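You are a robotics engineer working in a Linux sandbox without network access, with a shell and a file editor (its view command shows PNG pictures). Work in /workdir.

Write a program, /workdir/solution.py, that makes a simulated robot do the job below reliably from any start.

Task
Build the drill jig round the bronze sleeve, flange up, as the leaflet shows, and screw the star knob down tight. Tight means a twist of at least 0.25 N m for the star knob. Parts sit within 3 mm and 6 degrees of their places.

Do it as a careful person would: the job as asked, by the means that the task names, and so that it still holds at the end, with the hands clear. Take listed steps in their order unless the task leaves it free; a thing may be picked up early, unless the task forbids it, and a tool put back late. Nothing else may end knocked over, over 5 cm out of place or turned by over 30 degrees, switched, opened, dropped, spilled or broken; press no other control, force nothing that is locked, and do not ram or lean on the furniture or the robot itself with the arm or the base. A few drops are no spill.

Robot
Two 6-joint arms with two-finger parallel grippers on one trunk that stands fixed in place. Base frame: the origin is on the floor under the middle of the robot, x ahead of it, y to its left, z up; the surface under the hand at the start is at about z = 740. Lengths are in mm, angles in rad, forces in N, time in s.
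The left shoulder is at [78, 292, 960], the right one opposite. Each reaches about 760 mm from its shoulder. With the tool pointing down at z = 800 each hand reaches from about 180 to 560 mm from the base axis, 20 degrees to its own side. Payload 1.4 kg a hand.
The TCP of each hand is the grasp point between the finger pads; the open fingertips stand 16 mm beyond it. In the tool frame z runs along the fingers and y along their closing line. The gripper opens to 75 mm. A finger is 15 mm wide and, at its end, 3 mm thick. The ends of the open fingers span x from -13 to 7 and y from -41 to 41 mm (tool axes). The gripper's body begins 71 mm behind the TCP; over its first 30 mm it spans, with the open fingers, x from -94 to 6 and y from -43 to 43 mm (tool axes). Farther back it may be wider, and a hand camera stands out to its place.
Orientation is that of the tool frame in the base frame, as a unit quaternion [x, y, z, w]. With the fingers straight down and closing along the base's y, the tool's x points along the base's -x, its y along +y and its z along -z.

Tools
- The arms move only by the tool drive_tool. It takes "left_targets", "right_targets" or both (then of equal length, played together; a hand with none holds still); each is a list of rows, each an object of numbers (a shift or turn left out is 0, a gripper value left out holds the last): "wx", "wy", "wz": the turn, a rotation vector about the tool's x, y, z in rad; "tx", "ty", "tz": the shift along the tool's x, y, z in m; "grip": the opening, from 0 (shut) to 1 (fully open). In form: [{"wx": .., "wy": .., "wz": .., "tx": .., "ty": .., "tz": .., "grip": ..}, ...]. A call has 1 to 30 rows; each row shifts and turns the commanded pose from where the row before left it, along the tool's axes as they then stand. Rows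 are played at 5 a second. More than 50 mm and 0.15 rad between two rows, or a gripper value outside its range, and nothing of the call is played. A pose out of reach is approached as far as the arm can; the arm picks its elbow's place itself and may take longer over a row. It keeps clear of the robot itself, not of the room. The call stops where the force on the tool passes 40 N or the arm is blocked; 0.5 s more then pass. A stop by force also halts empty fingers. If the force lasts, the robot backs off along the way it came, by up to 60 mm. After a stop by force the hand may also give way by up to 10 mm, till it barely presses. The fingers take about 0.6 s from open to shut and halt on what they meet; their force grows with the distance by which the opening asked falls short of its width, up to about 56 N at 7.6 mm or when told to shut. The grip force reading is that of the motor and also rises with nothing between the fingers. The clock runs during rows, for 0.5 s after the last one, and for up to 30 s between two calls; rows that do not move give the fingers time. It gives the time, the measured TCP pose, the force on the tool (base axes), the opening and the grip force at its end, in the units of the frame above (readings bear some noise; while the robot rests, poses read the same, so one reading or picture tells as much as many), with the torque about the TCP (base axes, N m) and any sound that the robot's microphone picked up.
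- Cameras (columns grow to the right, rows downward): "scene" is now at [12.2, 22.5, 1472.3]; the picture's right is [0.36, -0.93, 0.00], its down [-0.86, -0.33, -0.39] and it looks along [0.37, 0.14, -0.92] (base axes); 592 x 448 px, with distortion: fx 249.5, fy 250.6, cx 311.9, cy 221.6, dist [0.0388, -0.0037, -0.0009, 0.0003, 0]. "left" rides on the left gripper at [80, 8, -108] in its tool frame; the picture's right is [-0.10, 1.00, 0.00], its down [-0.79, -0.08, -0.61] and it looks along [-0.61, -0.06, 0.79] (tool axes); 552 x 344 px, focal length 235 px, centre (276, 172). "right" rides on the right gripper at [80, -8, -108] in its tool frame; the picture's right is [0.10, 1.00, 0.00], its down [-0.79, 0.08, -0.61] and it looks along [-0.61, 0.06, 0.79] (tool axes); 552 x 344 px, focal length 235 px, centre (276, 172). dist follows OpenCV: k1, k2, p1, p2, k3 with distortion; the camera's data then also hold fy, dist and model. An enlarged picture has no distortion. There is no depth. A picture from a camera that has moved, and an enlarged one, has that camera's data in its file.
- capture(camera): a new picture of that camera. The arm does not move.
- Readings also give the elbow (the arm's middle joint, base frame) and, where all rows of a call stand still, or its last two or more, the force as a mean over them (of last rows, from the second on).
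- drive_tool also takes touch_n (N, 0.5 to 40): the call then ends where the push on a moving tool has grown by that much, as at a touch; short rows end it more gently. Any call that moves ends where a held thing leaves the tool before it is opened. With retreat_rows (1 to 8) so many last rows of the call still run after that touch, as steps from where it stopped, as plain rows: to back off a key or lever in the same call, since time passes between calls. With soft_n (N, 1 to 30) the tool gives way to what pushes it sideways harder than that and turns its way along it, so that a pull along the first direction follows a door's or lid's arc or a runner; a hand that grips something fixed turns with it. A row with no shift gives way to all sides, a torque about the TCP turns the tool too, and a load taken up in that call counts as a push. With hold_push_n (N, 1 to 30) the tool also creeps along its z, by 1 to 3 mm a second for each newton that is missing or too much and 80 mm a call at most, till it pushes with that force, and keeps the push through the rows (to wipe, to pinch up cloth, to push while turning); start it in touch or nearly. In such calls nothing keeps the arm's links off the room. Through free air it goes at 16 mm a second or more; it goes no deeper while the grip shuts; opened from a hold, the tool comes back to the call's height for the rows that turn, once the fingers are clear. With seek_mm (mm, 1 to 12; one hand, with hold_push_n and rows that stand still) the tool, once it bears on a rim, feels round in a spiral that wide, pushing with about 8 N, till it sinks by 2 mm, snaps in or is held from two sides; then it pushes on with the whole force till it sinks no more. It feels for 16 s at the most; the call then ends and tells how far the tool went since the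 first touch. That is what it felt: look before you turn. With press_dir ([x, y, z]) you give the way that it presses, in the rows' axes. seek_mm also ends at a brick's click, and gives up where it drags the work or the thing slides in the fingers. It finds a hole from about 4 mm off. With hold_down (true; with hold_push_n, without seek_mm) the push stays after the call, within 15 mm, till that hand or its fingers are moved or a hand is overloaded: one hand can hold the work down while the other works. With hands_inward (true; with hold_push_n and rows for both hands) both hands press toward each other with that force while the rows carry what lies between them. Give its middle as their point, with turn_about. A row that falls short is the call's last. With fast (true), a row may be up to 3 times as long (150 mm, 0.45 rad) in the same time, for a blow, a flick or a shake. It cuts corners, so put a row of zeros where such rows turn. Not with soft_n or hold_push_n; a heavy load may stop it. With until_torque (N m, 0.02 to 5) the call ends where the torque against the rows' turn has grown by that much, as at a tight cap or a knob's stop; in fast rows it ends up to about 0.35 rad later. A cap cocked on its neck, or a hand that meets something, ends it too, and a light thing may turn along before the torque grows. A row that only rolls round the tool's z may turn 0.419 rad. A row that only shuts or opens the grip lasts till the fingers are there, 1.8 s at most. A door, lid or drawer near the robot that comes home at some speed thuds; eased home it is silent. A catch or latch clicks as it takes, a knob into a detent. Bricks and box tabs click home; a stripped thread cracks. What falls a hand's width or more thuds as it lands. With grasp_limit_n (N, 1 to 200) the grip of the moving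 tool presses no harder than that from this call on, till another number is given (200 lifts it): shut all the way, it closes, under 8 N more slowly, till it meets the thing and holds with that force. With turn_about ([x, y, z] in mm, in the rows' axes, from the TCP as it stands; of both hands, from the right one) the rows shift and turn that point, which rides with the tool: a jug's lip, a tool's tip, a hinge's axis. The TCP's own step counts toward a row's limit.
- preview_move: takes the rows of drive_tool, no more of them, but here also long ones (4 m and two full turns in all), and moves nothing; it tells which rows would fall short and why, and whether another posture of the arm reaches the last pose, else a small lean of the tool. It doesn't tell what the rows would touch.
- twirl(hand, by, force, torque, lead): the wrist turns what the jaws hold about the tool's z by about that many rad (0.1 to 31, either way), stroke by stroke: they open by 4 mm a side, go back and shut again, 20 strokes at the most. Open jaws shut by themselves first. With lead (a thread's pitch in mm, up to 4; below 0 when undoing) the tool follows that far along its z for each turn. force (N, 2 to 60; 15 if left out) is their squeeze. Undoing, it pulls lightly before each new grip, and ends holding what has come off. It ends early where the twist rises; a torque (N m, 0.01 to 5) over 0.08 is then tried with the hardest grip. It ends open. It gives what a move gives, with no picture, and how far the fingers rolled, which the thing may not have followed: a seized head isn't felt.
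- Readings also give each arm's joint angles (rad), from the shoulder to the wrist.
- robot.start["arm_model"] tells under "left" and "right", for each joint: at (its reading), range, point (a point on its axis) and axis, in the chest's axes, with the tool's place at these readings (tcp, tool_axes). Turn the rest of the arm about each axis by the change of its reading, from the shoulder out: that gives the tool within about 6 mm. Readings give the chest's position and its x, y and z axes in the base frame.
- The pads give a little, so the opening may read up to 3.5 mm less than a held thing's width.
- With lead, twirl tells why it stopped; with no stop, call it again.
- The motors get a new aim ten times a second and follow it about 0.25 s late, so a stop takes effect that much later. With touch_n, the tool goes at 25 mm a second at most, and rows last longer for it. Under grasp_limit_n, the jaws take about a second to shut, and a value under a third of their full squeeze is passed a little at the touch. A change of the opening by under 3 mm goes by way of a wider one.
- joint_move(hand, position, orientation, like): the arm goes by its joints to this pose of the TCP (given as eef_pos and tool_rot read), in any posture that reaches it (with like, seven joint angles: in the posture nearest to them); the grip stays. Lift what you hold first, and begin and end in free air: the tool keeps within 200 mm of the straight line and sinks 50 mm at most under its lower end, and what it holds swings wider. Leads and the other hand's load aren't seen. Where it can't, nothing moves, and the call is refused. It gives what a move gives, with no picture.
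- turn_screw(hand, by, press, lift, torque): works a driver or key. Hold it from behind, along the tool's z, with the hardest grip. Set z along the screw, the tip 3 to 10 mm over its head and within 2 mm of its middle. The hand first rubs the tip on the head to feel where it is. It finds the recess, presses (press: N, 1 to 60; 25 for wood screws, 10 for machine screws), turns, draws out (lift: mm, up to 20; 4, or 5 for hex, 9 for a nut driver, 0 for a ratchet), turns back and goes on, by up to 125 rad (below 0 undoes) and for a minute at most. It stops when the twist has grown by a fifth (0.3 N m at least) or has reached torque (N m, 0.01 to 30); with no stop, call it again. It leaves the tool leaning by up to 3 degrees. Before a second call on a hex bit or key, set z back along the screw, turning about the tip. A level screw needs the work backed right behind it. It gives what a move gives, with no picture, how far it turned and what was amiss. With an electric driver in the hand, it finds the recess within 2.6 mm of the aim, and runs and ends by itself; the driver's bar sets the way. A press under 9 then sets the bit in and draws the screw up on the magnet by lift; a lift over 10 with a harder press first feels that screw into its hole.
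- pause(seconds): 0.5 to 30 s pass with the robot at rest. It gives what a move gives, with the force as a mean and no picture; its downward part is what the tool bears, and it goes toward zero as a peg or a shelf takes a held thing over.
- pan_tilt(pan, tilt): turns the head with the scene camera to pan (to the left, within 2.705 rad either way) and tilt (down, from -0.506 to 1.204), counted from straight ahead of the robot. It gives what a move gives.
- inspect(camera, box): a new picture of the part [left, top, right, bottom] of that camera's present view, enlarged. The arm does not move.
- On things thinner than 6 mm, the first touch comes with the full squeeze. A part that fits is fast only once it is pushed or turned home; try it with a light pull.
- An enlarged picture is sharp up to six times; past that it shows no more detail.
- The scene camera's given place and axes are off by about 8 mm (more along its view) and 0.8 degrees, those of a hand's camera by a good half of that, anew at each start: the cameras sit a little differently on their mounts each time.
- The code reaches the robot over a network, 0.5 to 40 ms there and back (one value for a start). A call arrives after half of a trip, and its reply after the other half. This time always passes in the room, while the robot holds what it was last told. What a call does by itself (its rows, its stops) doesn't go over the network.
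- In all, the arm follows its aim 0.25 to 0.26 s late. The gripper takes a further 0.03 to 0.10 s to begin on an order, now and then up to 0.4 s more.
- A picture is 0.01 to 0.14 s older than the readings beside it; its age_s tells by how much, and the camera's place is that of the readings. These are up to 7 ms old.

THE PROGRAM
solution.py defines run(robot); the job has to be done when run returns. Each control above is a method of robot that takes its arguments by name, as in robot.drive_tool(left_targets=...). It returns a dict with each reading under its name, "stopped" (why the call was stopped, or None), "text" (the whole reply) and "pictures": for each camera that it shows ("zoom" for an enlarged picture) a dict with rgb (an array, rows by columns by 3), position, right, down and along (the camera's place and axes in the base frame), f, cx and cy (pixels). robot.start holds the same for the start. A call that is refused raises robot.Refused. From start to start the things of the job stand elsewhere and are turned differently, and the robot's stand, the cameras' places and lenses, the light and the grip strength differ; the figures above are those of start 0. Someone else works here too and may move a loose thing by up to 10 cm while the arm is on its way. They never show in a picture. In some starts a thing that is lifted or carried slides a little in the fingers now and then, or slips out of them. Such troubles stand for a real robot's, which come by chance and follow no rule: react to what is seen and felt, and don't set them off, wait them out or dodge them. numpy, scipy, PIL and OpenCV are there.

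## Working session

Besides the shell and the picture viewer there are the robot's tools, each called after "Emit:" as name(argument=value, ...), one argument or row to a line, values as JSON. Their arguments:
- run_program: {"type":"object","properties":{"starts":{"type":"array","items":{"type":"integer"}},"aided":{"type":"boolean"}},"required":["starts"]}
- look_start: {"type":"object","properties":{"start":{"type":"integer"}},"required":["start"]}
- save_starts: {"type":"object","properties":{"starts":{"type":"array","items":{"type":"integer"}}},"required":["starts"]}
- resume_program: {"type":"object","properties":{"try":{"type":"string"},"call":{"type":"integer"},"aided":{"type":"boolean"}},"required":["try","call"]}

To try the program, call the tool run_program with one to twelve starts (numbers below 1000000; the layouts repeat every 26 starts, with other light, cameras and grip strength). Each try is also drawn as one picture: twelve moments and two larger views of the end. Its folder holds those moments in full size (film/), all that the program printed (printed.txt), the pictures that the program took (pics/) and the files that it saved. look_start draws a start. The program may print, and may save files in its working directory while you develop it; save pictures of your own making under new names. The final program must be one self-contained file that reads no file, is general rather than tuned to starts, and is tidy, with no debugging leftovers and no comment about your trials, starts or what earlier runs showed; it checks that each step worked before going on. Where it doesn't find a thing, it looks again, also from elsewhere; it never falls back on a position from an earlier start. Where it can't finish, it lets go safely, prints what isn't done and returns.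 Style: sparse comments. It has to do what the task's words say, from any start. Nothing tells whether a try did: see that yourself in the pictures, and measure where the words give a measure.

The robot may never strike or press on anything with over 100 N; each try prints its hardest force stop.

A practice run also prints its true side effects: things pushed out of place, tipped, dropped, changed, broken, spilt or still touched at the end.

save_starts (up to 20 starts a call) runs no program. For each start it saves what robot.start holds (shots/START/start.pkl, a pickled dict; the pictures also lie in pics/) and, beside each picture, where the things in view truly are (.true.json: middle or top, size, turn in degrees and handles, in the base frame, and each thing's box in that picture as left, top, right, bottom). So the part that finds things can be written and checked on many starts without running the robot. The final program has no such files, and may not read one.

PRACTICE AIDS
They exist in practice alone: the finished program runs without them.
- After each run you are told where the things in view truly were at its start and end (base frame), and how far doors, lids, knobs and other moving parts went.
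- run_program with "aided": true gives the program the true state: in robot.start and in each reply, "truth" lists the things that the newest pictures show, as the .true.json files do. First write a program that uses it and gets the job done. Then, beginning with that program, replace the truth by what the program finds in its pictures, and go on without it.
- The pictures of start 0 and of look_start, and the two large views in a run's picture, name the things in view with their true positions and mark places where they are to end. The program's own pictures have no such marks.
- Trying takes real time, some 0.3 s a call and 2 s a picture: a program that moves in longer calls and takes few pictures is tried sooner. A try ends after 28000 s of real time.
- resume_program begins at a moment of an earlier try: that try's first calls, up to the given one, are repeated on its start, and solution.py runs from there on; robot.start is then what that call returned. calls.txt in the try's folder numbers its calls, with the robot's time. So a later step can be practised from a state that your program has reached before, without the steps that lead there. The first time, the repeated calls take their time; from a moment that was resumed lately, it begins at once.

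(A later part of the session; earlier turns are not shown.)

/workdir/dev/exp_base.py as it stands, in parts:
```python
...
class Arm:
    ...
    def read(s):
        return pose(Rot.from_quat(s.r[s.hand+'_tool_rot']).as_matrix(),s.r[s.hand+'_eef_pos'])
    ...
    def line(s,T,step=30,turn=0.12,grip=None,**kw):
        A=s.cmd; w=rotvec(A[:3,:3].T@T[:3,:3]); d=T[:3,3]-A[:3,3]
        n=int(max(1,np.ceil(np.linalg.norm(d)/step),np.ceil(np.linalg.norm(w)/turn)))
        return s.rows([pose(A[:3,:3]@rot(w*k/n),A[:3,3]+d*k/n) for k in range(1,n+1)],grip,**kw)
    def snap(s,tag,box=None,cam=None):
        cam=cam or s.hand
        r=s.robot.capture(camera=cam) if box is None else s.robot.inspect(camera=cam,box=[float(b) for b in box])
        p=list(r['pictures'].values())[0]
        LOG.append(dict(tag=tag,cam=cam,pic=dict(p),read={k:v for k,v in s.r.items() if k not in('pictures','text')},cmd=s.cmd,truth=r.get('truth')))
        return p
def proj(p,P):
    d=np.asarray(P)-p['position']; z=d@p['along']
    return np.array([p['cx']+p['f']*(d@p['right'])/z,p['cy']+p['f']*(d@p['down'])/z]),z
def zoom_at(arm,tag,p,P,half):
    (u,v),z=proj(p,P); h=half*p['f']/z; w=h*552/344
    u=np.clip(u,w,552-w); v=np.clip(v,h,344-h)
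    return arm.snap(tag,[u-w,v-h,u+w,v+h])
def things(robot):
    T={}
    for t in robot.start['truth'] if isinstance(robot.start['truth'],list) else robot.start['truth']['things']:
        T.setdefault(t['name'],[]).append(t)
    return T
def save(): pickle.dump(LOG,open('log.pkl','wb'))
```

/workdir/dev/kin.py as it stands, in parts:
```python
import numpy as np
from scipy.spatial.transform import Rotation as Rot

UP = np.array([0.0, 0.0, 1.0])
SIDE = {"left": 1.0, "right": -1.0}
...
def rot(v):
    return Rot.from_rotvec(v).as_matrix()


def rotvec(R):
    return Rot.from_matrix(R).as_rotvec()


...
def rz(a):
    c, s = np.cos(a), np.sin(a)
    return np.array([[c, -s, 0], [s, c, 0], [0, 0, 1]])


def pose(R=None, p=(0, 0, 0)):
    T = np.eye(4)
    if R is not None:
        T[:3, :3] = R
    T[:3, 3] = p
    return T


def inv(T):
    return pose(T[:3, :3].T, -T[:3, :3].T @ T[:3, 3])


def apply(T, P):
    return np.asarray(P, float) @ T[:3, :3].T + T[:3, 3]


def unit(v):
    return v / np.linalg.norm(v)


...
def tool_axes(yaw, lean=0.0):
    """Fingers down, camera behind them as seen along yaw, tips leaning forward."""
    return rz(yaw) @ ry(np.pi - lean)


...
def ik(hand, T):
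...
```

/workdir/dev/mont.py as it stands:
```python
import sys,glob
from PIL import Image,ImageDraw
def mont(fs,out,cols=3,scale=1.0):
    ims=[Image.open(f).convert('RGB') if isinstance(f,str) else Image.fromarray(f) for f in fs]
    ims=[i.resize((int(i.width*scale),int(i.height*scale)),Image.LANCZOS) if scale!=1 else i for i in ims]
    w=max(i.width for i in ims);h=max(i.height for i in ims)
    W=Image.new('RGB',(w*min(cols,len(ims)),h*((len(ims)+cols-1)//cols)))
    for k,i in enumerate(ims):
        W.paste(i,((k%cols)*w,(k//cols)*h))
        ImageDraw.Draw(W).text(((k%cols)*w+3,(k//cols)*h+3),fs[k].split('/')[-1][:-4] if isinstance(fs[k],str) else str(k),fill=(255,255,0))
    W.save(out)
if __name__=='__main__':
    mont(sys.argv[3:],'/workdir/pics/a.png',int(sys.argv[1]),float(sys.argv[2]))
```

View /workdir/pics/a.png

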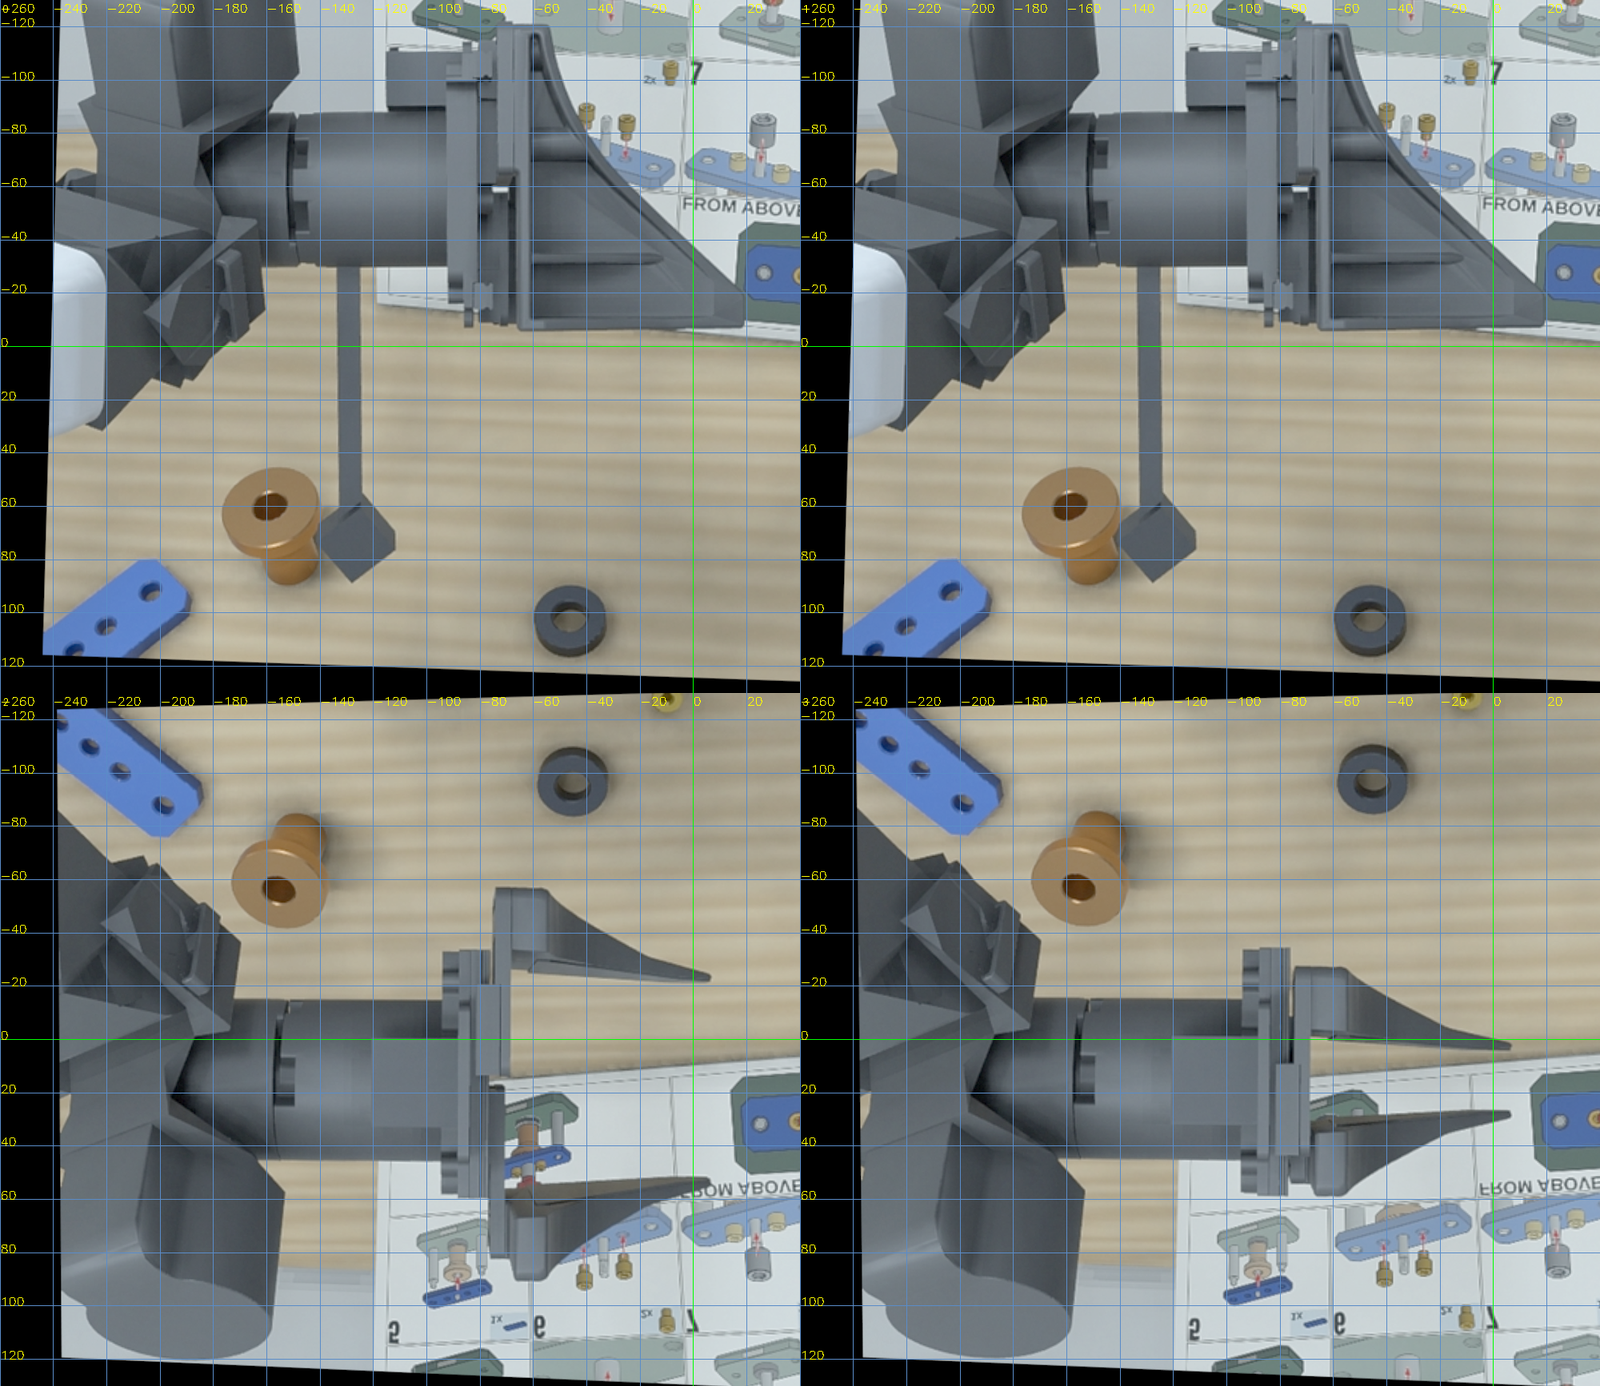

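```bash
cd /workdir/dev; cat > vis.py <<'E'
import cv2


class Picture:
    """One picture; `place` is its camera's pose in whatever frame the things are given in."""

    def __init__(self, data, place=None):
        self.rgb = np.asarray(data["rgb"])
        self.f, self.centre = data["f"], np.array([data["cx"], data["cy"]])
        axes = np.array([data["right"], data["down"], data["along"]]).T
        self.place = pose(Rot.from_matrix(axes).as_matrix(), data["position"]) if place is None else place
        self.size = np.array(self.rgb.shape[1::-1])
        self._smooth = {}

    def project(self, P):
        c = (np.asarray(P, float) - self.place[:3, 3]) @ self.place[:3, :3]
        return self.centre + self.f * c[..., :2] / np.maximum(c[..., 2:], 1.0)

    def ray(self, uv):
        d = (np.asarray(uv, float) - self.centre) / self.f
        return np.concatenate([d, np.ones_like(d[..., :1])], -1) @ self.place[:3, :3].T

    def on_level(self, uv, z):
        d = self.ray(uv)
        return self.place[:3, 3] + d * ((z - self.place[2, 3]) / np.minimum(d[..., 2:], -1e-3))

    def inside(self, uv, border=0.0):
        return np.all((uv >= border + 0.5) & (uv <= self.size - border - 0.5), -1)

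    def channels(self, blur):
        """Log brightness and two log colour ratios."""
        if blur not in self._smooth:
            v = np.log(cv2.GaussianBlur(self.rgb.astype(np.float32), (0, 0), blur) + 12.0)
            self._smooth[blur] = np.dstack([v.mean(2), v[..., 0] - v[..., 1], v[..., 2] - v[..., 1]])
        return self._smooth[blur]

    def sample(self, image, uv):
        flat = (uv.reshape(-1, 2) - 0.5).astype(np.float32)
        n = len(flat)
        flat = np.vstack([flat, np.zeros((-n % 1024, 2), np.float32)]).reshape(-1, 1024, 2)
        out = cv2.remap(image, flat, None, cv2.INTER_LINEAR, borderMode=cv2.BORDER_REPLICATE)
        return out.reshape(-1, *image.shape[2:])[:n].reshape(*uv.shape[:-1], *image.shape[2:])


def span_in_planes(eye, d, normals, offsets):
    """Where the rays eye + t d lie inside a convex body."""
    rate = d @ normals.T
    rate = np.where(np.abs(rate) < 1e-9, 1e-9, rate)
    t = (offsets - normals @ eye) / rate
    return np.where(rate < 0, t, -np.inf).max(1), np.where(rate > 0, t, np.inf).min(1)


def span_in_tube(eye, d, xy, r):
    o = eye[:2] - xy
    a = (d[:, :2] ** 2).sum(1) + 1e-12
    b = d[:, :2] @ o
    disc = b * b - a * (o @ o - r * r)
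    root = np.sqrt(np.maximum(disc, 0))
    return np.where(disc > 0, (-b - root) / a, np.inf), np.where(disc > 0, (-b + root) / a, -np.inf)


LEVELS = np.array([[0, 0, 1.0], [0, 0, -1.0]])


class Shape:
    """Edges and solid bodies of a thing, in its own frame."""

    def __init__(self):
        self.circles, self.lines, self.tubes, self.bodies = [], [], [], []

    def circle(self, r, z, weight=1.0, xy=(0, 0)):
        self.circles.append((np.array([*xy, z], float), r, weight))
        return self

    def outline(self, corners, z, weight=1.0):
        P = np.c_[corners, np.full(len(corners), z)]
        self.lines += [(a, b, weight) for a, b in zip(P, np.roll(P, -1, 0))]
        return self

    def tube(self, r, z0, z1, weight=1.0, bore=0.0, xy=(0, 0)):
        xy = np.array(xy, float)
        self.tubes.append((xy, r, z0, z1, weight))
        self.bodies.append((LEVELS, np.array([z1, -z0]), (xy, r), [(xy, bore)] if bore else []))
        return self

    def slab(self, corners, z0, z1, holes=()):
        side = np.roll(corners, -1, 0) - corners
        n = np.c_[side[:, 1], -side[:, 0], np.zeros(len(side))] / np.hypot(*side.T)[:, None]
        offsets = np.r_[(n[:, :2] * corners).sum(1), z1, -z0]
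        self.bodies.append((np.vstack([n, LEVELS]), offsets, None, [(np.array(xy, float), r) for xy, r in holes]))
        return self

    def hull(self, points):
        planes = np.unique(ConvexHull(points).equations.round(6), axis=0)
        self.bodies.append((planes[:, :3], -planes[:, 3], None, []))
        return self

    def edges(self, eye, step):
        """Points, tangents and weights along all edges, and along the tubes' outlines as seen from eye."""
        lines, out = list(self.lines), []
        for xy, r, z0, z1, weight in self.tubes:
            o = eye[:2] - xy
            if weight and np.hypot(*o) > r:
                for turn in (1, -1):
                    a = np.arctan2(o[1], o[0]) + turn * np.arccos(r / np.hypot(*o))
                    p = xy + r * np.array([np.cos(a), np.sin(a)])
                    lines.append((np.r_[p, z0], np.r_[p, z1], weight))
        for a, b, weight in lines:
            n = max(1, int(np.linalg.norm(b - a) / step))
            s = (np.arange(n)[:, None] + 0.5) / n
            out.append(np.c_[a + s * (b - a), np.tile(unit(b - a), (n, 1)), np.full(n, weight)])
        for c, r, weight in self.circles:
            a = np.linspace(0, 2 * np.pi, max(12, int(2 * np.pi * r / step)), endpoint=False)
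            e = np.c_[np.cos(a), np.sin(a), 0 * a]
            out.append(np.c_[c + r * e, np.cross(UP, e), np.full(len(a), weight)])
        out = np.vstack(out)
        return out[:, :3], out[:, 3:6], out[:, 6]

    def hides(self, eye, P, grow=-0.15):
        d = P - eye
        hidden = np.zeros(len(P), bool)
        for normals, offsets, round_, holes in self.bodies:
            t0, t1 = span_in_planes(eye, d, normals, offsets + grow)
            if round_:
                a, b = span_in_tube(eye, d, round_[0], round_[1] + grow)
                t0, t1 = np.maximum(t0, a), np.minimum(t1, b)
            t1 = np.minimum(t1, 1.0)
            hit = np.maximum(t0, 0.0) < t1
            for xy, r in holes:
                a, b = span_in_tube(eye, d, xy, r - grow)
                hit &= ~((a <= t0) & (b >= t1))
            hidden |= hit
        return hidden


def visible_edges(pic, shape, T, covers, spacing):
    """Edge points of the shape at T that no body of it or of covers (shape, pose, margin) hides."""
    eye = apply(inv(T), pic.place[:3, 3])
    mm_per_px = np.linalg.norm(eye - [0, 0, shape.height / 2]) / pic.f
    P, tangent, weight = shape.edges(eye, max(spacing * mm_per_px, 0.5))
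    keep = ~shape.hides(eye, P)
    for other, U, margin in covers:
        back = inv(U)
        keep &= ~other.hides(apply(back, pic.place[:3, 3]), apply(back @ T, P), margin)
    return P[keep], tangent[keep], weight[keep]


def image_normals(pic, T, P, tangent):
    uv = pic.project(apply(T, P))
    t = pic.project(apply(T, P + 0.1 * tangent)) - uv
    t /= np.linalg.norm(t, axis=1, keepdims=True) + 1e-12
    return uv, np.c_[-t[:, 1], t[:, 0]]


def edge_peaks(pic, uv, normal, reach, blur):
    """Offsets and strengths of the strongest colour steps across each model edge point."""
    pitch = max(0.5, blur / 2)
    s = np.arange(-reach - 2 * pitch, reach + 2.5 * pitch, pitch)
    along = np.c_[normal[:, 1], -normal[:, 0]]
    at = uv[:, None] + s[:, None] * normal[:, None]
    profile = sum(pic.sample(pic.channels(blur), at + k * blur * along[:, None]) for k in (-1.5, 0, 1.5)) / 3
    g = np.linalg.norm(profile[:, 2:] - profile[:, :-2], axis=2) * (np.hypot(blur, 0.8) / (2 * pitch))
    a, b, c = g[:, :-2], g[:, 1:-1], g[:, 2:]
    peak = np.where((b > a) & (b >= c), b, 0)
    offset = s[2:-2] + pitch * 0.5 * (a - c) / np.minimum(a - 2 * b + c, -1e-9)
    best = np.argsort(-peak, 1)[:, :4]
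    peak = np.take_along_axis(peak, best, 1)
    return np.where(peak > 0, np.take_along_axis(offset, best, 1), 0), peak ** 2 / (peak ** 2 + EDGE_STEP ** 2)


EDGE_STEP = 0.035


def nudge(T, x, pivot):
    """Shift T by x[:3] and turn it by x[3:] about its own point pivot, all along its own axes."""
    R = rot(x[3:])
    return T @ pose(R, x[:3] + pivot - R @ pivot)


class Fit:
    def __init__(self, T, support, seen, cov):
        self.T, self.support, self.seen, self.cov = T, support, seen, cov


def fit_shape(pics, shape, T, spread, covers=(), reach=8.0, prior=None):
    """Pose of the shape that lays its edges on the pictures' edges.

    spread: how far (mm, rad; the shape's own axes) it is expected from prior; reach: first search width in pixels."""
    prior = T if prior is None else prior
    pivot = np.array([0, 0, shape.height / 2])
    stiff = 1 / np.asarray(spread, float) ** 2
    widths = [w for w in (reach, reach / 1.6, reach / 2.5, reach / 4, reach / 6) if w > 2.6] + [2.5, 2.0]
    for width in widths:
        blur = 2.5 if width > 12 else 1.5 if width > 5 else 0.8
        found = []
        for pic in pics:
            P, tangent, weight = visible_edges(pic, shape, T, covers, 4.0)
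            uv, normal = image_normals(pic, T, P, tangent)
            ok = pic.inside(uv, 3)
            if ok.sum() < 3:
                continue
            P, uv, normal, weight = P[ok], uv[ok], normal[ok], weight[ok]
            J = np.stack([((pic.project(apply(nudge(T, e, pivot), P)) - uv) * normal).sum(1) / 1e-3
                          for e in 1e-3 * np.eye(6)], 1)
            found.append((J, weight, *edge_peaks(pic, uv, normal, width, blur)))
        if not found:
            return Fit(T, 0.0, 0, np.diag(1 / stiff))
        J, weight, offset, strength = (np.concatenate(a) for a in zip(*found))
        D = inv(prior) @ T
        off_prior = np.r_[apply(D, pivot) - pivot, rotvec(D[:3, :3])]
        x = np.zeros(6)
        for sigma in np.geomspace(width / 2, max(width / 5, 0.5), 5):
            miss = offset - (J @ x)[:, None]
            like = strength * np.exp(-0.5 * (miss / sigma) ** 2)
            share = like / (like.sum(1, keepdims=True) + 0.25) * weight[:, None] / (8 * sigma ** 2)
            H = J.T @ (J * share.sum(1)[:, None]) + np.diag(stiff)
            x = np.linalg.solve(H, J.T @ (share * offset).sum(1) - stiff * off_prior)
        T = nudge(T, x, pivot)
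    hit = (strength * np.exp(-0.5 * ((offset - (J @ x)[:, None]) / 0.9) ** 2)).max(1)
    return Fit(T, float(hit @ weight / weight.sum()), len(weight), np.linalg.inv(H))
E
sed -i 's/^from scipy.spatial.transform import Rotation as Rot/from scipy.spatial import ConvexHull\nfrom scipy.spatial.transform import Rotation as Rot/' kin.py
cat > tools.py <<'E'
import pickle,glob,json,os
from mont import mont
np.set_printoptions(precision=2,suppress=True,linewidth=200)
def overlay(pic,items,scale=2,crop=None,gamma=0.7):
    im=cv2.resize((255*(pic.rgb/255.)**gamma).astype('u1'),None,fx=scale,fy=scale,interpolation=cv2.INTER_CUBIC)
    for k,it in enumerate(items):
        sh,T=it[:2]; cov=it[2] if len(it)>2 else ()
        P,t,w=visible_edges(pic,sh,T,cov,4.0)
        for u,v in pic.project(apply(T,P))*scale:
            if 0<=u<im.shape[1] and 0<=v<im.shape[0]: im[int(v):int(v)+1+(scale<1.5)*0,int(u):int(u)+1]=[(0,255,0),(255,0,255),(0,255,255),(255,255,0)][k%4]
    return im
def lastrun(k=-1): return sorted(glob.glob('/workdir/runs/*'))[k]
def tpose(t): return pose(rz(np.radians(t['yaw'])),[t['centre'][0],t['centre'][1],t['foot_top_z'][0]])
E
cat > e3.py <<'E'
def run(robot):
    T=things(robot)
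    L,R=Arm(robot,'left'),Arm(robot,'right')
    def view(arm,tag,P,yaw,lean,dist,*zs):
        Rm=tool_axes(yaw,lean); s=SIDE[arm.hand]
        cam=np.array([80,8*s,-108.3])
        al=unit(np.array([-0.42,-0.05*s,0.9]))
        G=pose(Rm,np.array(P)-Rm@(cam+al*dist))
        q=ik(arm.hand,G); print(tag,G[:3,3],q)
        if q is None: return
        H=arm.cmd.copy(); H[2,3]=max(H[2,3],930); arm.line(H)
        H=G.copy(); H[2,3]=max(H[2,3],930); arm.line(H); arm.line(G)
        p=arm.snap(tag)
        for dz,half in zs: zoom_at(arm,tag,p,np.array(P)+dz,half)
    b=np.array(T['jig base'][0]['centre'])
    view(L,'base',b,-1.4,0.5,230,([0,0,45],45),([0,0,-20],50),([0,0,-55],80),([55,9,-58],35))
    view(L,'base',b,-1.4,0.0,260,([0,0,45],45),([0,0,-20],50),([0,0,-55],80),([55,9,-58],35))
    view(L,'sleeve',T['bronze sleeve'][0]['centre'],0,0.6,200,(0,55))
    view(L,'plate',T['bush plate'][0]['centre'],0.8,-0.1,200,(0,60))
    view(L,'plate',T['bush plate'][0]['centre'],0.8,0.5,200,(0,55))
    view(L,'ring',T['rest ring'][0]['centre'],-0.5,0.6,180,(0,35))
    L.line(pose(tool_axes(0,0),[300,300,960]))
    view(R,'collar',T['clamping collar'][0]['centre'],0.6,0.6,180,(0,40))
    view(R,'collar',T['clamping collar'][0]['centre'],0.6,0.1,180,(0,40))
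    view(R,'bush',T['drill bush'][0]['centre'],0.3,0.7,190,(0,35))
    view(R,'pillar',T['guide pillar'][0]['centre'],0.3,0.7,240,(0,70),([0,0,40],40),([0,-80,-40],90))
    view(R,'pillar',T['guide pillar'][0]['centre'],0.0,0.3,240,(0,70),([0,0,40],40),([0,-80,-40],90))
    view(R,'knob',T['star knob'][0]['centre'],0,0.2,290,(0,40))
    robot.pan_tilt(pan=0,tilt=.9)
    R.line(pose(tool_axes(0,0),[250,-430,960]))
    p=R.snap('scene',cam='scene')
    for n in ['star knob','pillar holder']:
        (u,v),z=proj(p,T[n][0]['centre']); R.snap(n,[u-49,v-37,u+49,v+37],cam='scene')
    save()
E
cat kin.py exp_base.py e3.py > ../solution.py
```

```text
(no output)
```

Emit:
run_program(
  starts=[0],
  aided=true,
)

```text
start 0: the program ran to its end; ended at 63 s after 76 calls; force stops 0; side effects: none; picture: runs/007_start0/film.png
truly, at the start (base frame, mm): jig base middle [319.0, 145.0, 814.0], turned -171.0 degrees; rest ring middle [464.0, 63.0, 746.0], turned 159.0 degrees; bronze sleeve middle [504.0, 238.0, 771.0], turned -69.0 degrees; guide pillar middle [529.0, -174.0, 796.0], turned -92.0 degrees; drill bush middle [327.0, -195.0, 752.0], turned -138.0 degrees; guide pillar middle [526.0, -230.0, 796.0], turned -92.0 degrees; drill bush middle [402.0, 7.0, 752.0], turned 160.0 degrees; bush plate middle [433.0, 356.0, 746.0], turned -41.0 degrees; clamping collar middle [368.0, -50.0, 753.0], turned -83.0 degrees; star knob middle [600.0, -243.0, 753.0], turned 175.0 degrees; pillar holder middle [525.0, -258.0, 750.0], turned -92.0 degrees
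truly, at the end (base frame, mm): jig base middle [319.0, 145.0, 814.0], turned -171.0 degrees; rest ring middle [464.0, 63.0, 746.0], turned 159.0 degrees; bronze sleeve middle [504.0, 238.0, 771.0], turned -69.0 degrees; guide pillar middle [529.0, -174.0, 796.0], turned -92.0 degrees; drill bush middle [327.0, -195.0, 752.0], turned -138.0 degrees; guide pillar middle [526.0, -230.0, 796.0], turned -92.0 degrees; drill bush middle [402.0, 7.0, 752.0], turned 160.0 degrees; bush plate middle [433.0, 356.0, 746.0], turned -41.0 degrees; clamping collar middle [368.0, -50.0, 753.0], turned -83.0 degrees; star knob middle [600.0, -243.0, 753.0], turned 175.0 degrees; pillar holder middle [525.0, -258.0, 750.0], turned -92.0 degrees
base [311.82 207.61 893.42] [-0.21 -0.08  2.25  0.76  0.46  1.14]
base [318.93 175.24 941.01] [-0.56  0.17  1.79  1.18  0.    0.84]
sleeve [459.26 240.06 828.48] [-0.17  0.34  2.14  0.07 -0.1  -0.14]
plate [433.48 359.45 818.79] [ 0.24  0.76  1.45  1.02  0.05 -0.56]
plate [404.51 329.61 807.66] [ 0.    0.31  2.23  0.24 -0.35 -0.73]
ring [440.33  77.13 793.31] [-0.53  0.54  2.01 -0.01 -0.02 -0.03]
collar [345.85 -66.42 800.31] [ 0.7   0.31  2.34 -0.11  0.06  0.08]
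collar [367.36 -51.71 807.73] [0.67 0.69 1.58 0.77 0.01 0.07]
bush [ 288.1  -208.66  800.53] [ 0.42 -0.14  2.92 -0.34  0.07  0.09]
pillar [ 447.56 -203.45  865.53] [ 0.23  0.19  2.22  0.04 -0.04 -0.05]
pillar [ 476.41 -178.07  893.73] [0.29 0.55 1.45 0.85 0.08 0.28]
knob [ 527.74 -249.58  895.65] [0.11 0.82 0.99 1.13 0.02 0.1 ]
```

```bash
cd /workdir; d=$(ls -d runs/* | tail -1); python3 dev/mont.py 4 0.9 $d/pics/*zoom.png
```

```text
(no output)
```

View /workdir/pics/a.png

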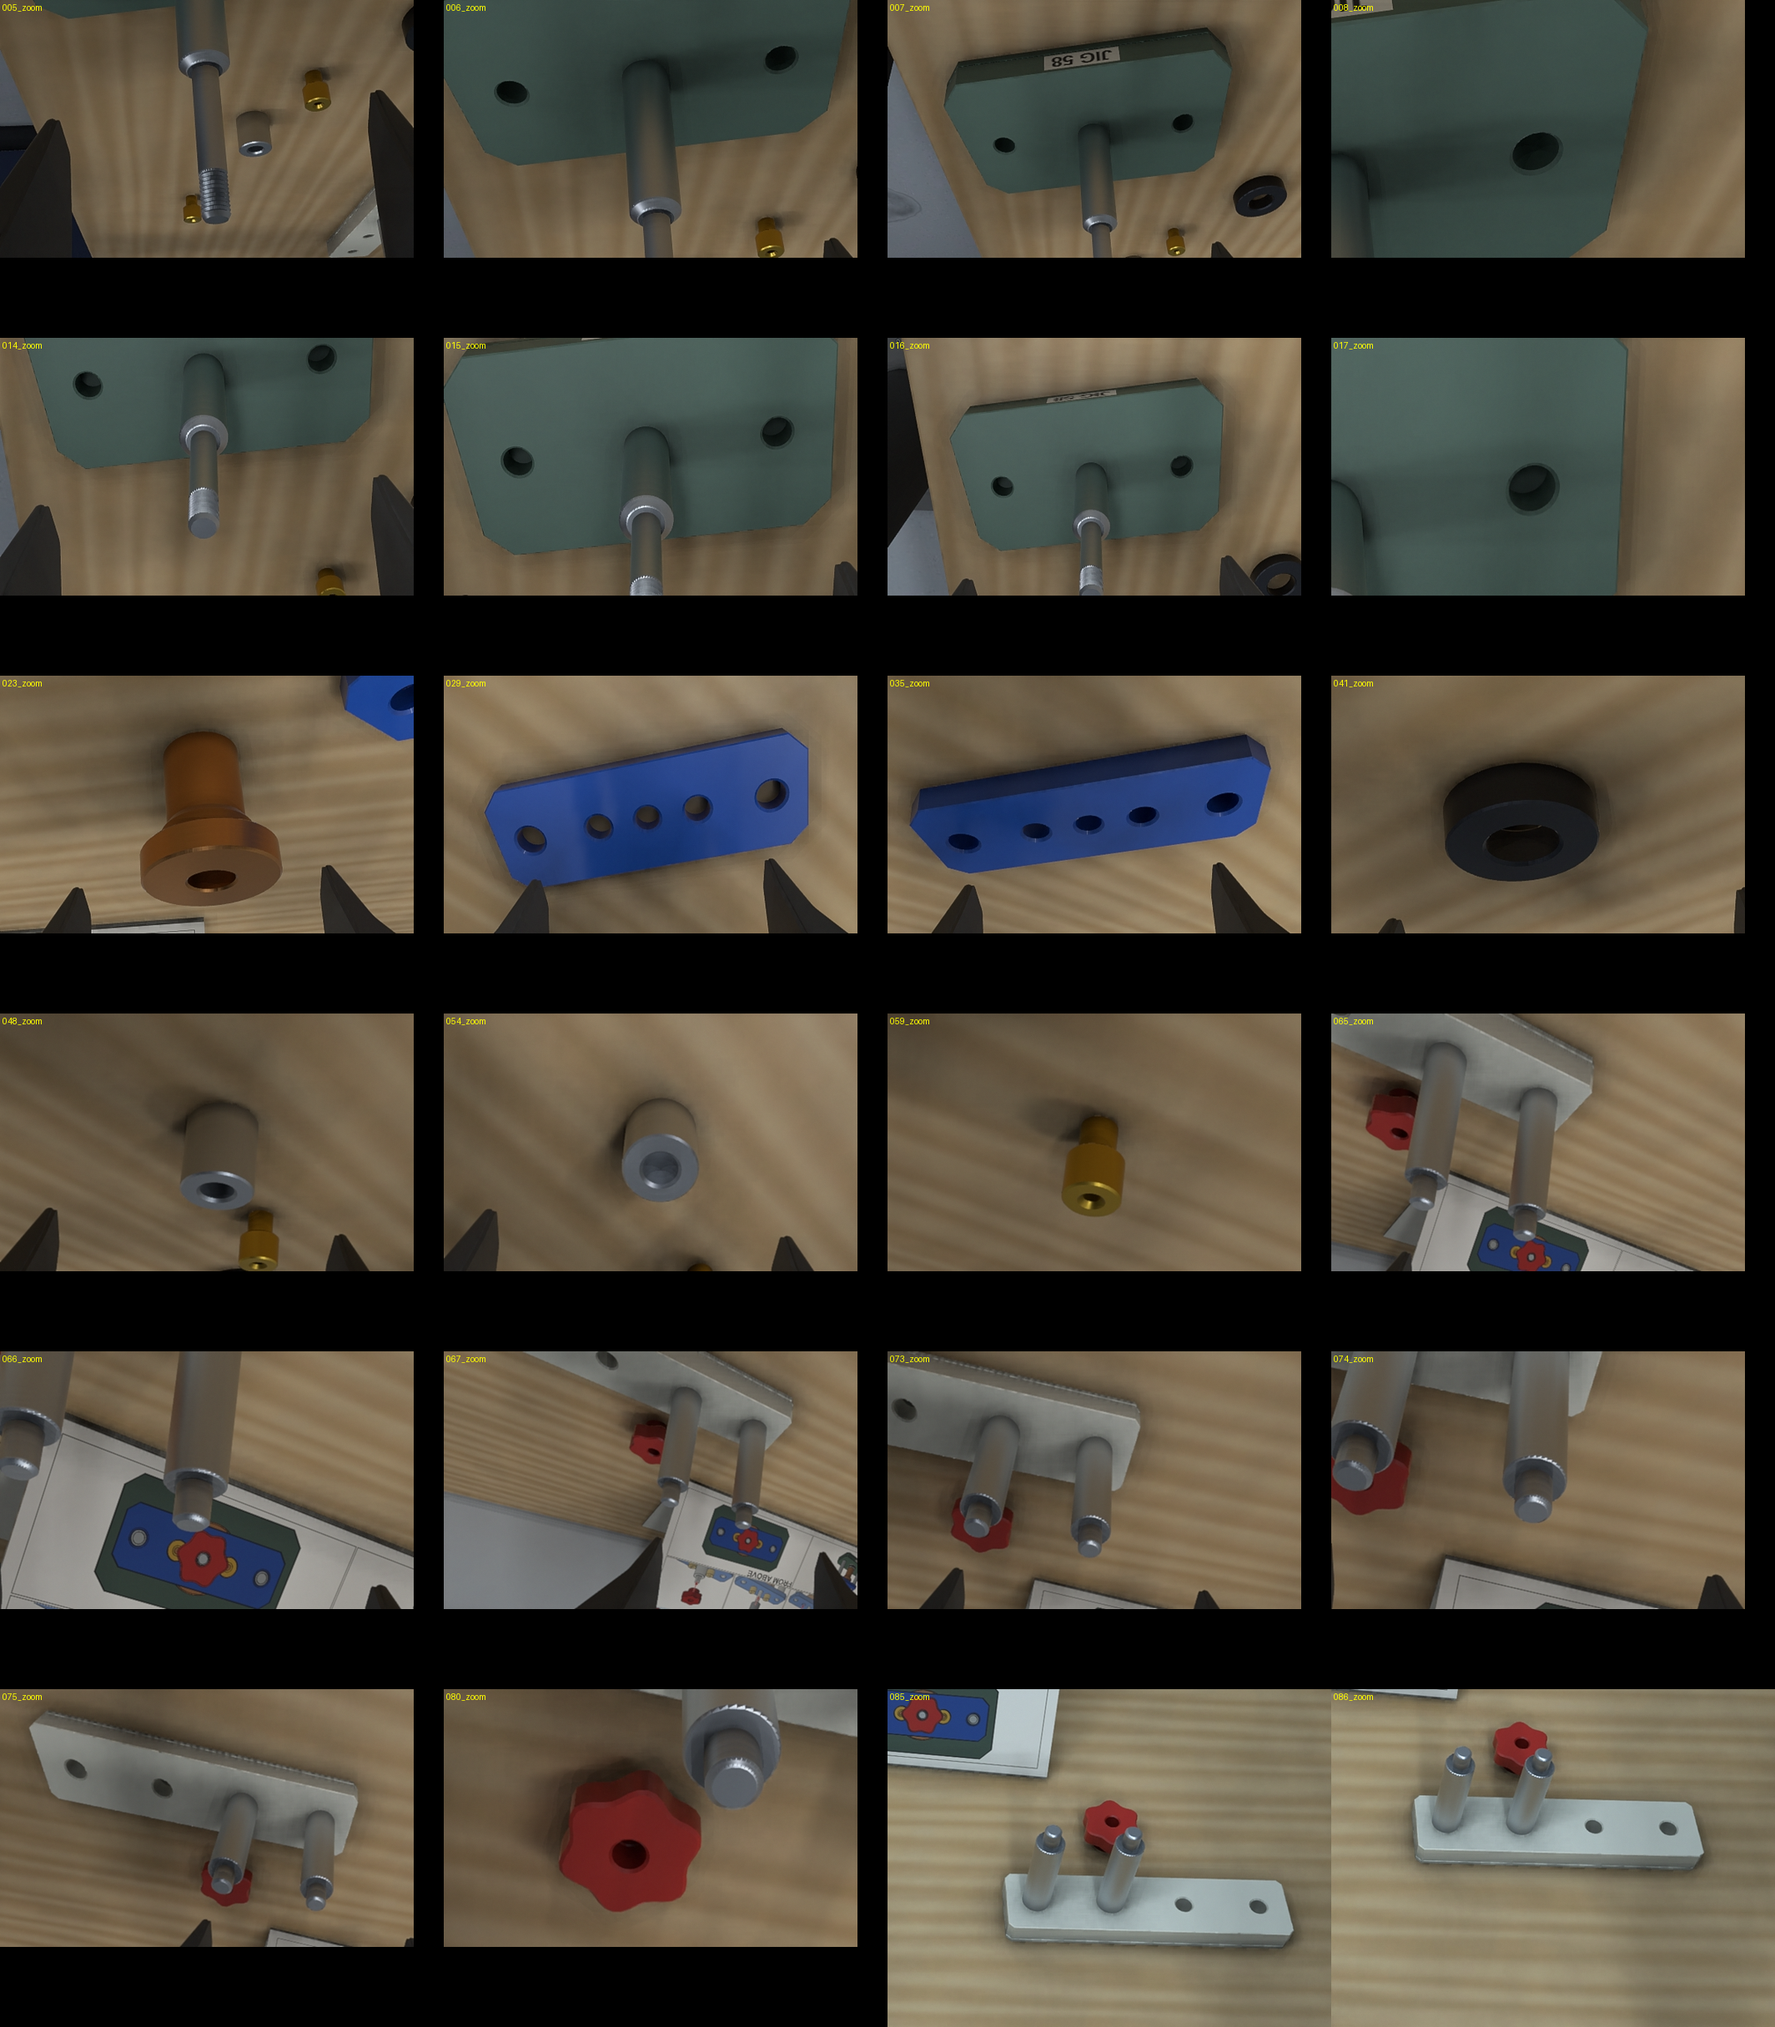

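```bash
cd /workdir/dev; cat >> vis.py <<'E'


def edge_score(pic, uv, normal, blur):
    """How strong the colour step across each point is, 0 to 1."""
    key = ("steps", blur)
    if key not in pic._smooth:
        c = pic.channels(blur)
        gx, gy = (cv2.Sobel(c, -1, *k, ksize=3, scale=np.hypot(blur, 0.8) / 8) for k in ((1, 0), (0, 1)))
        pic._smooth[key] = np.dstack([(gx * gx).sum(2), 2 * (gx * gy).sum(2), (gy * gy).sum(2)])
    m = pic.sample(pic._smooth[key], uv)
    across = m[..., 0] * normal[:, 0] ** 2 + m[..., 1] * normal[:, 0] * normal[:, 1] + m[..., 2] * normal[:, 1] ** 2
    along = m[..., 0] + m[..., 2] - across
    return np.maximum(across - 2 * along, 0) / (across + EDGE_STEP ** 2) * pic.inside(uv)


def scan(pic, shape, poses, radius, covers=(), keep=3):
    """Slide the shape level from each pose, up to radius; the places where its edges match best."""
    hits = []
    for T in poses:
        P, tangent, weight = visible_edges(pic, shape, T, covers, 3.0)
        if len(P) < 8:
            continue
        pick = np.linspace(0, len(P) - 1, min(len(P), 120)).astype(int)
        P, weight = P[pick], weight[pick]
        normal = image_normals(pic, T, P, tangent[pick])[1]
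        W = apply(T, P)
        mm_per_px = np.linalg.norm(W.mean(0) - pic.place[:3, 3]) / pic.f
        blur = 2.5 if np.ptp(pic.project(W), axis=0).max() > 90 else 1.5 if np.ptp(pic.project(W), axis=0).max() > 35 else 0.8
        step = max(1.2 * blur * mm_per_px, radius / 45)
        g = np.arange(-int(radius / step), int(radius / step) + 1) * step
        shifts = np.stack([*np.meshgrid(g, g, indexing="ij"), np.zeros((len(g),) * 2)], -1)
        score = (edge_score(pic, pic.project(W + shifts[:, :, None]), normal, blur) @ weight / weight.sum()).astype(np.float32)
        tops = np.argwhere(score >= cv2.dilate(score, np.ones((5, 5), np.uint8)))
        for i, j in tops[np.argsort(-score[tuple(tops.T)])[:keep]]:
            hits.append((score[i, j], pose(T[:3, :3], T[:3, 3] + shifts[i, j])))
    return sorted(hits, key=lambda h: -h[0])[:keep]
E
cat > pshapes.py <<'E'
def clipped(length, width, cut):
    a, b = length / 2, width / 2
    half = [(a, cut - b), (a, b - cut), (a - cut, b), (cut - a, b)]
    return np.array(half + [(-x, -y) for x, y in half], float)
DIM=dict(
 base=dict(h=16,cut=12,c=0.6,hx=56,hr=6.5,hc=1.0,R=10,zs=86,zc=90,rc=7.5,r=6,tc=1.5),
 ring=dict(c=0.8,b=10.5,bc=1.0),
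 sleeve=dict(r=18,zf=50,c=1,b=10.5,bc=1.0,cb=1),
 pillar=dict(R=10.5,z0=14,z1=90,r=6,c=1.5,sc=0.5),
 plate=dict(cut=8,c=0.6,hx=56,hr=6.5,bx=23,br=6.5,cr=6.3,hc=1.0),
 bush=dict(R=8.5,r=6,z=11,c=1,b=2.5,bc=1.5,cb=1),
 collar=dict(R=12,c=1,b=6.3,bc=1.2),
 knob=dict(r0=20.5,a=2.5,a2=0,z=13,c=1,hub=11,b=5.5,bc=.5),
 holder=dict(cut=5,hr=6.5,c=.5))
def make(n,d=None):
    d=type('D',(),d or DIM[n]); s=Shape()
    if n=='base':
        s.height=60; o=clipped(160,90,d.cut)
        s.slab(o,0,d.h).outline(o,d.h-d.c).outline(o,d.c,0.5)
        for x in(-d.hx,d.hx): s.circle(d.hr,d.h-d.hc,1,(x,0)).circle(d.hr+d.hc,d.h,.5,(x,0))
        s.bodies.pop(); s.slab(o,0,d.h,[((x,0),d.hr+.5) for x in(-d.hx,d.hx)])
        s.tube(d.R,d.h,d.zs).circle(d.R,d.zs).circle(d.rc,d.zc).tube(d.r,d.zs,148-d.tc).circle(d.r,148-d.tc).circle(d.r-d.tc,148)
        s.tube(d.rc,d.zs,d.zc,0)
    if n=='ring':
        s.height=12; s.tube(21,d.c,12-d.c,bore=d.b).circle(21,d.c).circle(21,12-d.c).circle(21-d.c,12,.5).circle(d.b+d.bc,12,.5).circle(d.b,12-d.bc).circle(d.b,d.bc)
    if n=='sleeve':
        s.height=62; s.tube(d.r,d.cb,d.zf).tube(29,d.zf+d.c,62-d.c,bore=d.b).circle(d.r,d.cb).circle(29,d.zf+d.c).circle(29,62-d.c).circle(29-d.c,62,.5).circle(d.b+d.bc,62,.5).circle(d.b,62-d.bc)
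    if n=='pillar':
        s.height=101; s.tube(d.R,d.z0,d.z1-d.sc).tube(d.r,d.z1-d.sc,101-d.c).circle(d.R,d.z0+d.sc).circle(d.R,d.z1-d.sc).circle(d.r,101-d.c).circle(d.r-d.c,101).circle(d.r,d.z1,.5)
    if n=='plate':
        s.height=12; o=clipped(144,50,d.cut); H=[((0,0),d.cr)]+[((k*d.hx,0),d.hr) for k in(1,-1)]+[((k*d.bx,0),d.br) for k in(1,-1)]
        s.slab(o,d.c,12-d.c,H).outline(o,12-d.c).outline(o,d.c)
        for xy,r in H: s.circle(r,12-d.hc,1,xy).circle(r+d.hc,12,.5,xy).circle(r,d.hc,1,xy)
    if n=='bush':
        s.height=24; s.tube(d.r,d.cb,d.z).tube(d.R,d.z,24-d.c,bore=d.b).circle(d.r,d.cb).circle(d.R,d.z).circle(d.R,24-d.c).circle(d.R-d.c,24,.5).circle(d.b+d.bc,24).circle(d.b,24-d.bc)
    if n=='collar':
        s.height=26; s.tube(d.R,d.c,26-d.c,bore=d.b).circle(d.R,d.c).circle(d.R,26-d.c).circle(d.R-d.c,26,.5).circle(d.b+d.bc,26).circle(d.b,26-d.bc)
    if n=='knob':
        s.height=26; a=np.linspace(0,2*np.pi,60,endpoint=False); r=d.r0+d.a*np.cos(6*a)+d.a2*np.cos(12*a); o=np.c_[r*np.cos(a),r*np.sin(a)]
        s.outline(o,26-d.c).outline(o,d.z).tube(d.hub,0,d.z).circle(d.hub,0.5).circle(d.b,26-d.bc).tube(d.r0-d.a,d.z,26-d.c,0,bore=d.b)
        for k in range(6): s.tube(6,d.z,26-d.c,0,xy=(d.r0+d.a-6.2)*np.array([np.cos(k*np.pi/3),np.sin(k*np.pi/3)]))
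    if n=='holder':
        s.height=20; o=clipped(212,50,d.cut); s.slab(o,0,20).outline(o,20-d.c).outline(o,d.c,.5)
        for x in(28,84): s.circle(d.hr,20,1,(x,0))
    return s
NAME={'base':'jig base','ring':'rest ring','sleeve':'bronze sleeve','pillar':'guide pillar','plate':'bush plate','bush':'drill bush','collar':'clamping collar','knob':'star knob','holder':'pillar holder'}
E
cat > cal.py <<'E'
import sys
for f in ['kin','vis','tools','pshapes']: exec(open(f+'.py').read())
TR={}
for t in json.load(open('../shots/0/pics/000_scene.true.json'))['things']: TR.setdefault(t['name'],t)
V={}
for run in ['005','007']:
    for e in pickle.load(open(f'../runs/{run}_start0/log.pkl','rb')):
        n={'star knob':'knob','pillar holder':'holder'}.get(e['tag'],e['tag'])
        if n not in DIM: continue
        p=Picture(e['pic'])
        if e['cam']=='scene' or abs(p.f-234.7)<1: V.setdefault(n,[]).append([])
        V[n][-1].append(p)
V['holder']+=V['pillar']
if os.path.exists('dims.json'):
    for n,d in json.load(open('dims.json')).items(): DIM[n].update(d)
SP=[20,20,10,.08,.08,.08]
def init(n,pics):
    s=make(n); T=tpose(TR[NAME[n]]); best=None
    for sc,U in scan(pics[0],s,[T@pose(rz(a),[0,0,z]) for z in (-8,0,8) for a in ((-.06,0,.06) if n in('base','plate','knob','holder') else (0,))],25):
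        f=fit_shape(pics[:1],s,U,SP,reach=8)
        f=fit_shape(pics[1:] or pics,s,f.T,SP,reach=10,prior=U)
        if best is None or f.support>best.support: best=f
    return best
def crop(p,s,T,sc=2):
    im=overlay(p,[(s,T)],sc); P=visible_edges(p,s,T,(),4)[0]; uv=p.project(apply(T,P))*sc
    a=np.maximum(uv.min(0)-15,0).astype(int); b=(uv.max(0)+15).astype(int); return np.ascontiguousarray(im[a[1]:b[1],a[0]:b[0]])
if __name__=='__main__':
  out=[]
  for n in sys.argv[2:]:
    fs=[init(n,p) for p in V[n]]
    print(n,[round(f.support,2) for f in fs])
    if sys.argv[1]!='show':
      d=DIM[n]
      def ev(d,reach=2):
        s=make(n,d); g=[fit_shape(p[1:] or p,s,f.T,SP,reach=reach) for p,f in zip(V[n],fs)]; return np.mean([x.support for x in g]),g
      for steps in ([-3,-2,-1.5,-1,-.5,.5,1,1.5,2,3],[-.6,-.3,.3,.6],[-.2,.2]):
        for k in d:
            best,g=ev(d); v0=d[k]; bv=v0
            for st in steps:
                if k in('c','hc','bc','cb','sc','tc') and not 0.2<=v0+st<=2.5: continue
                sc,g2=ev({**d,k:v0+st})
                if sc>best+0.001: best,bv,g=sc,v0+st,g2
            d[k]=round(bv,2); fs=g
      print(n,d,[round(f.support,2) for f in fs])
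      D=json.load(open('dims.json')) if os.path.exists('dims.json') else {}
      D[n]=d; json.dump(D,open('dims.json','w'))
    for p,f in list(zip(V[n],fs))[-2:]:
        im=crop(p[-1 if n!='pillar' else 1],make(n),f.T,3); k=min(1,600/max(im.shape)); out.append(cv2.resize(im,None,fx=k,fy=k,interpolation=cv2.INTER_AREA))
  mont(out,'/workdir/pics/a.png',4)
E
time python3 cal.py fit ring sleeve bush collar plate knob
```

```text
ring [0.67, 0.57]
ring {'c': 0.6, 'b': 10.2, 'bc': 1.0} [0.83, 0.82]
sleeve [0.59, 0.5]
sleeve {'r': 16.8, 'zf': 49, 'c': 1, 'b': 9.7, 'bc': 1.3, 'cb': 0.2} [0.81, 0.81]
bush [0.73, 0.61, 0.65]
bush {'R': 8.5, 'r': 5.3, 'z': 11.6, 'c': 0.7, 'b': 2.5, 'bc': 1.5, 'cb': 0.2} [0.78, 0.77, 0.8]
collar [0.1, 0.44, 0.51]
collar {'R': 11.7, 'c': 1.5, 'b': 3.3, 'bc': 1.2} [0.1, 0.52, 0.55]
plate [0.78, 0.78, 0.76]
plate {'cut': 8, 'c': 0.6, 'hx': 56, 'hr': 6.3, 'bx': 22.2, 'br': 5.0, 'cr': 5.4, 'hc': 1.3} [0.84, 0.85, 0.88]
knob [0.49, 0.62]
knob {'r0': 21.8, 'a': 2.0, 'a2': 0, 'z': 13.1, 'c': 1, 'hub': 12.2, 'b': 5.5, 'bc': 0.5} [0.9, 0.76]
real	0m45.345s
user	0m44.365s
sys	0m0.891s
```

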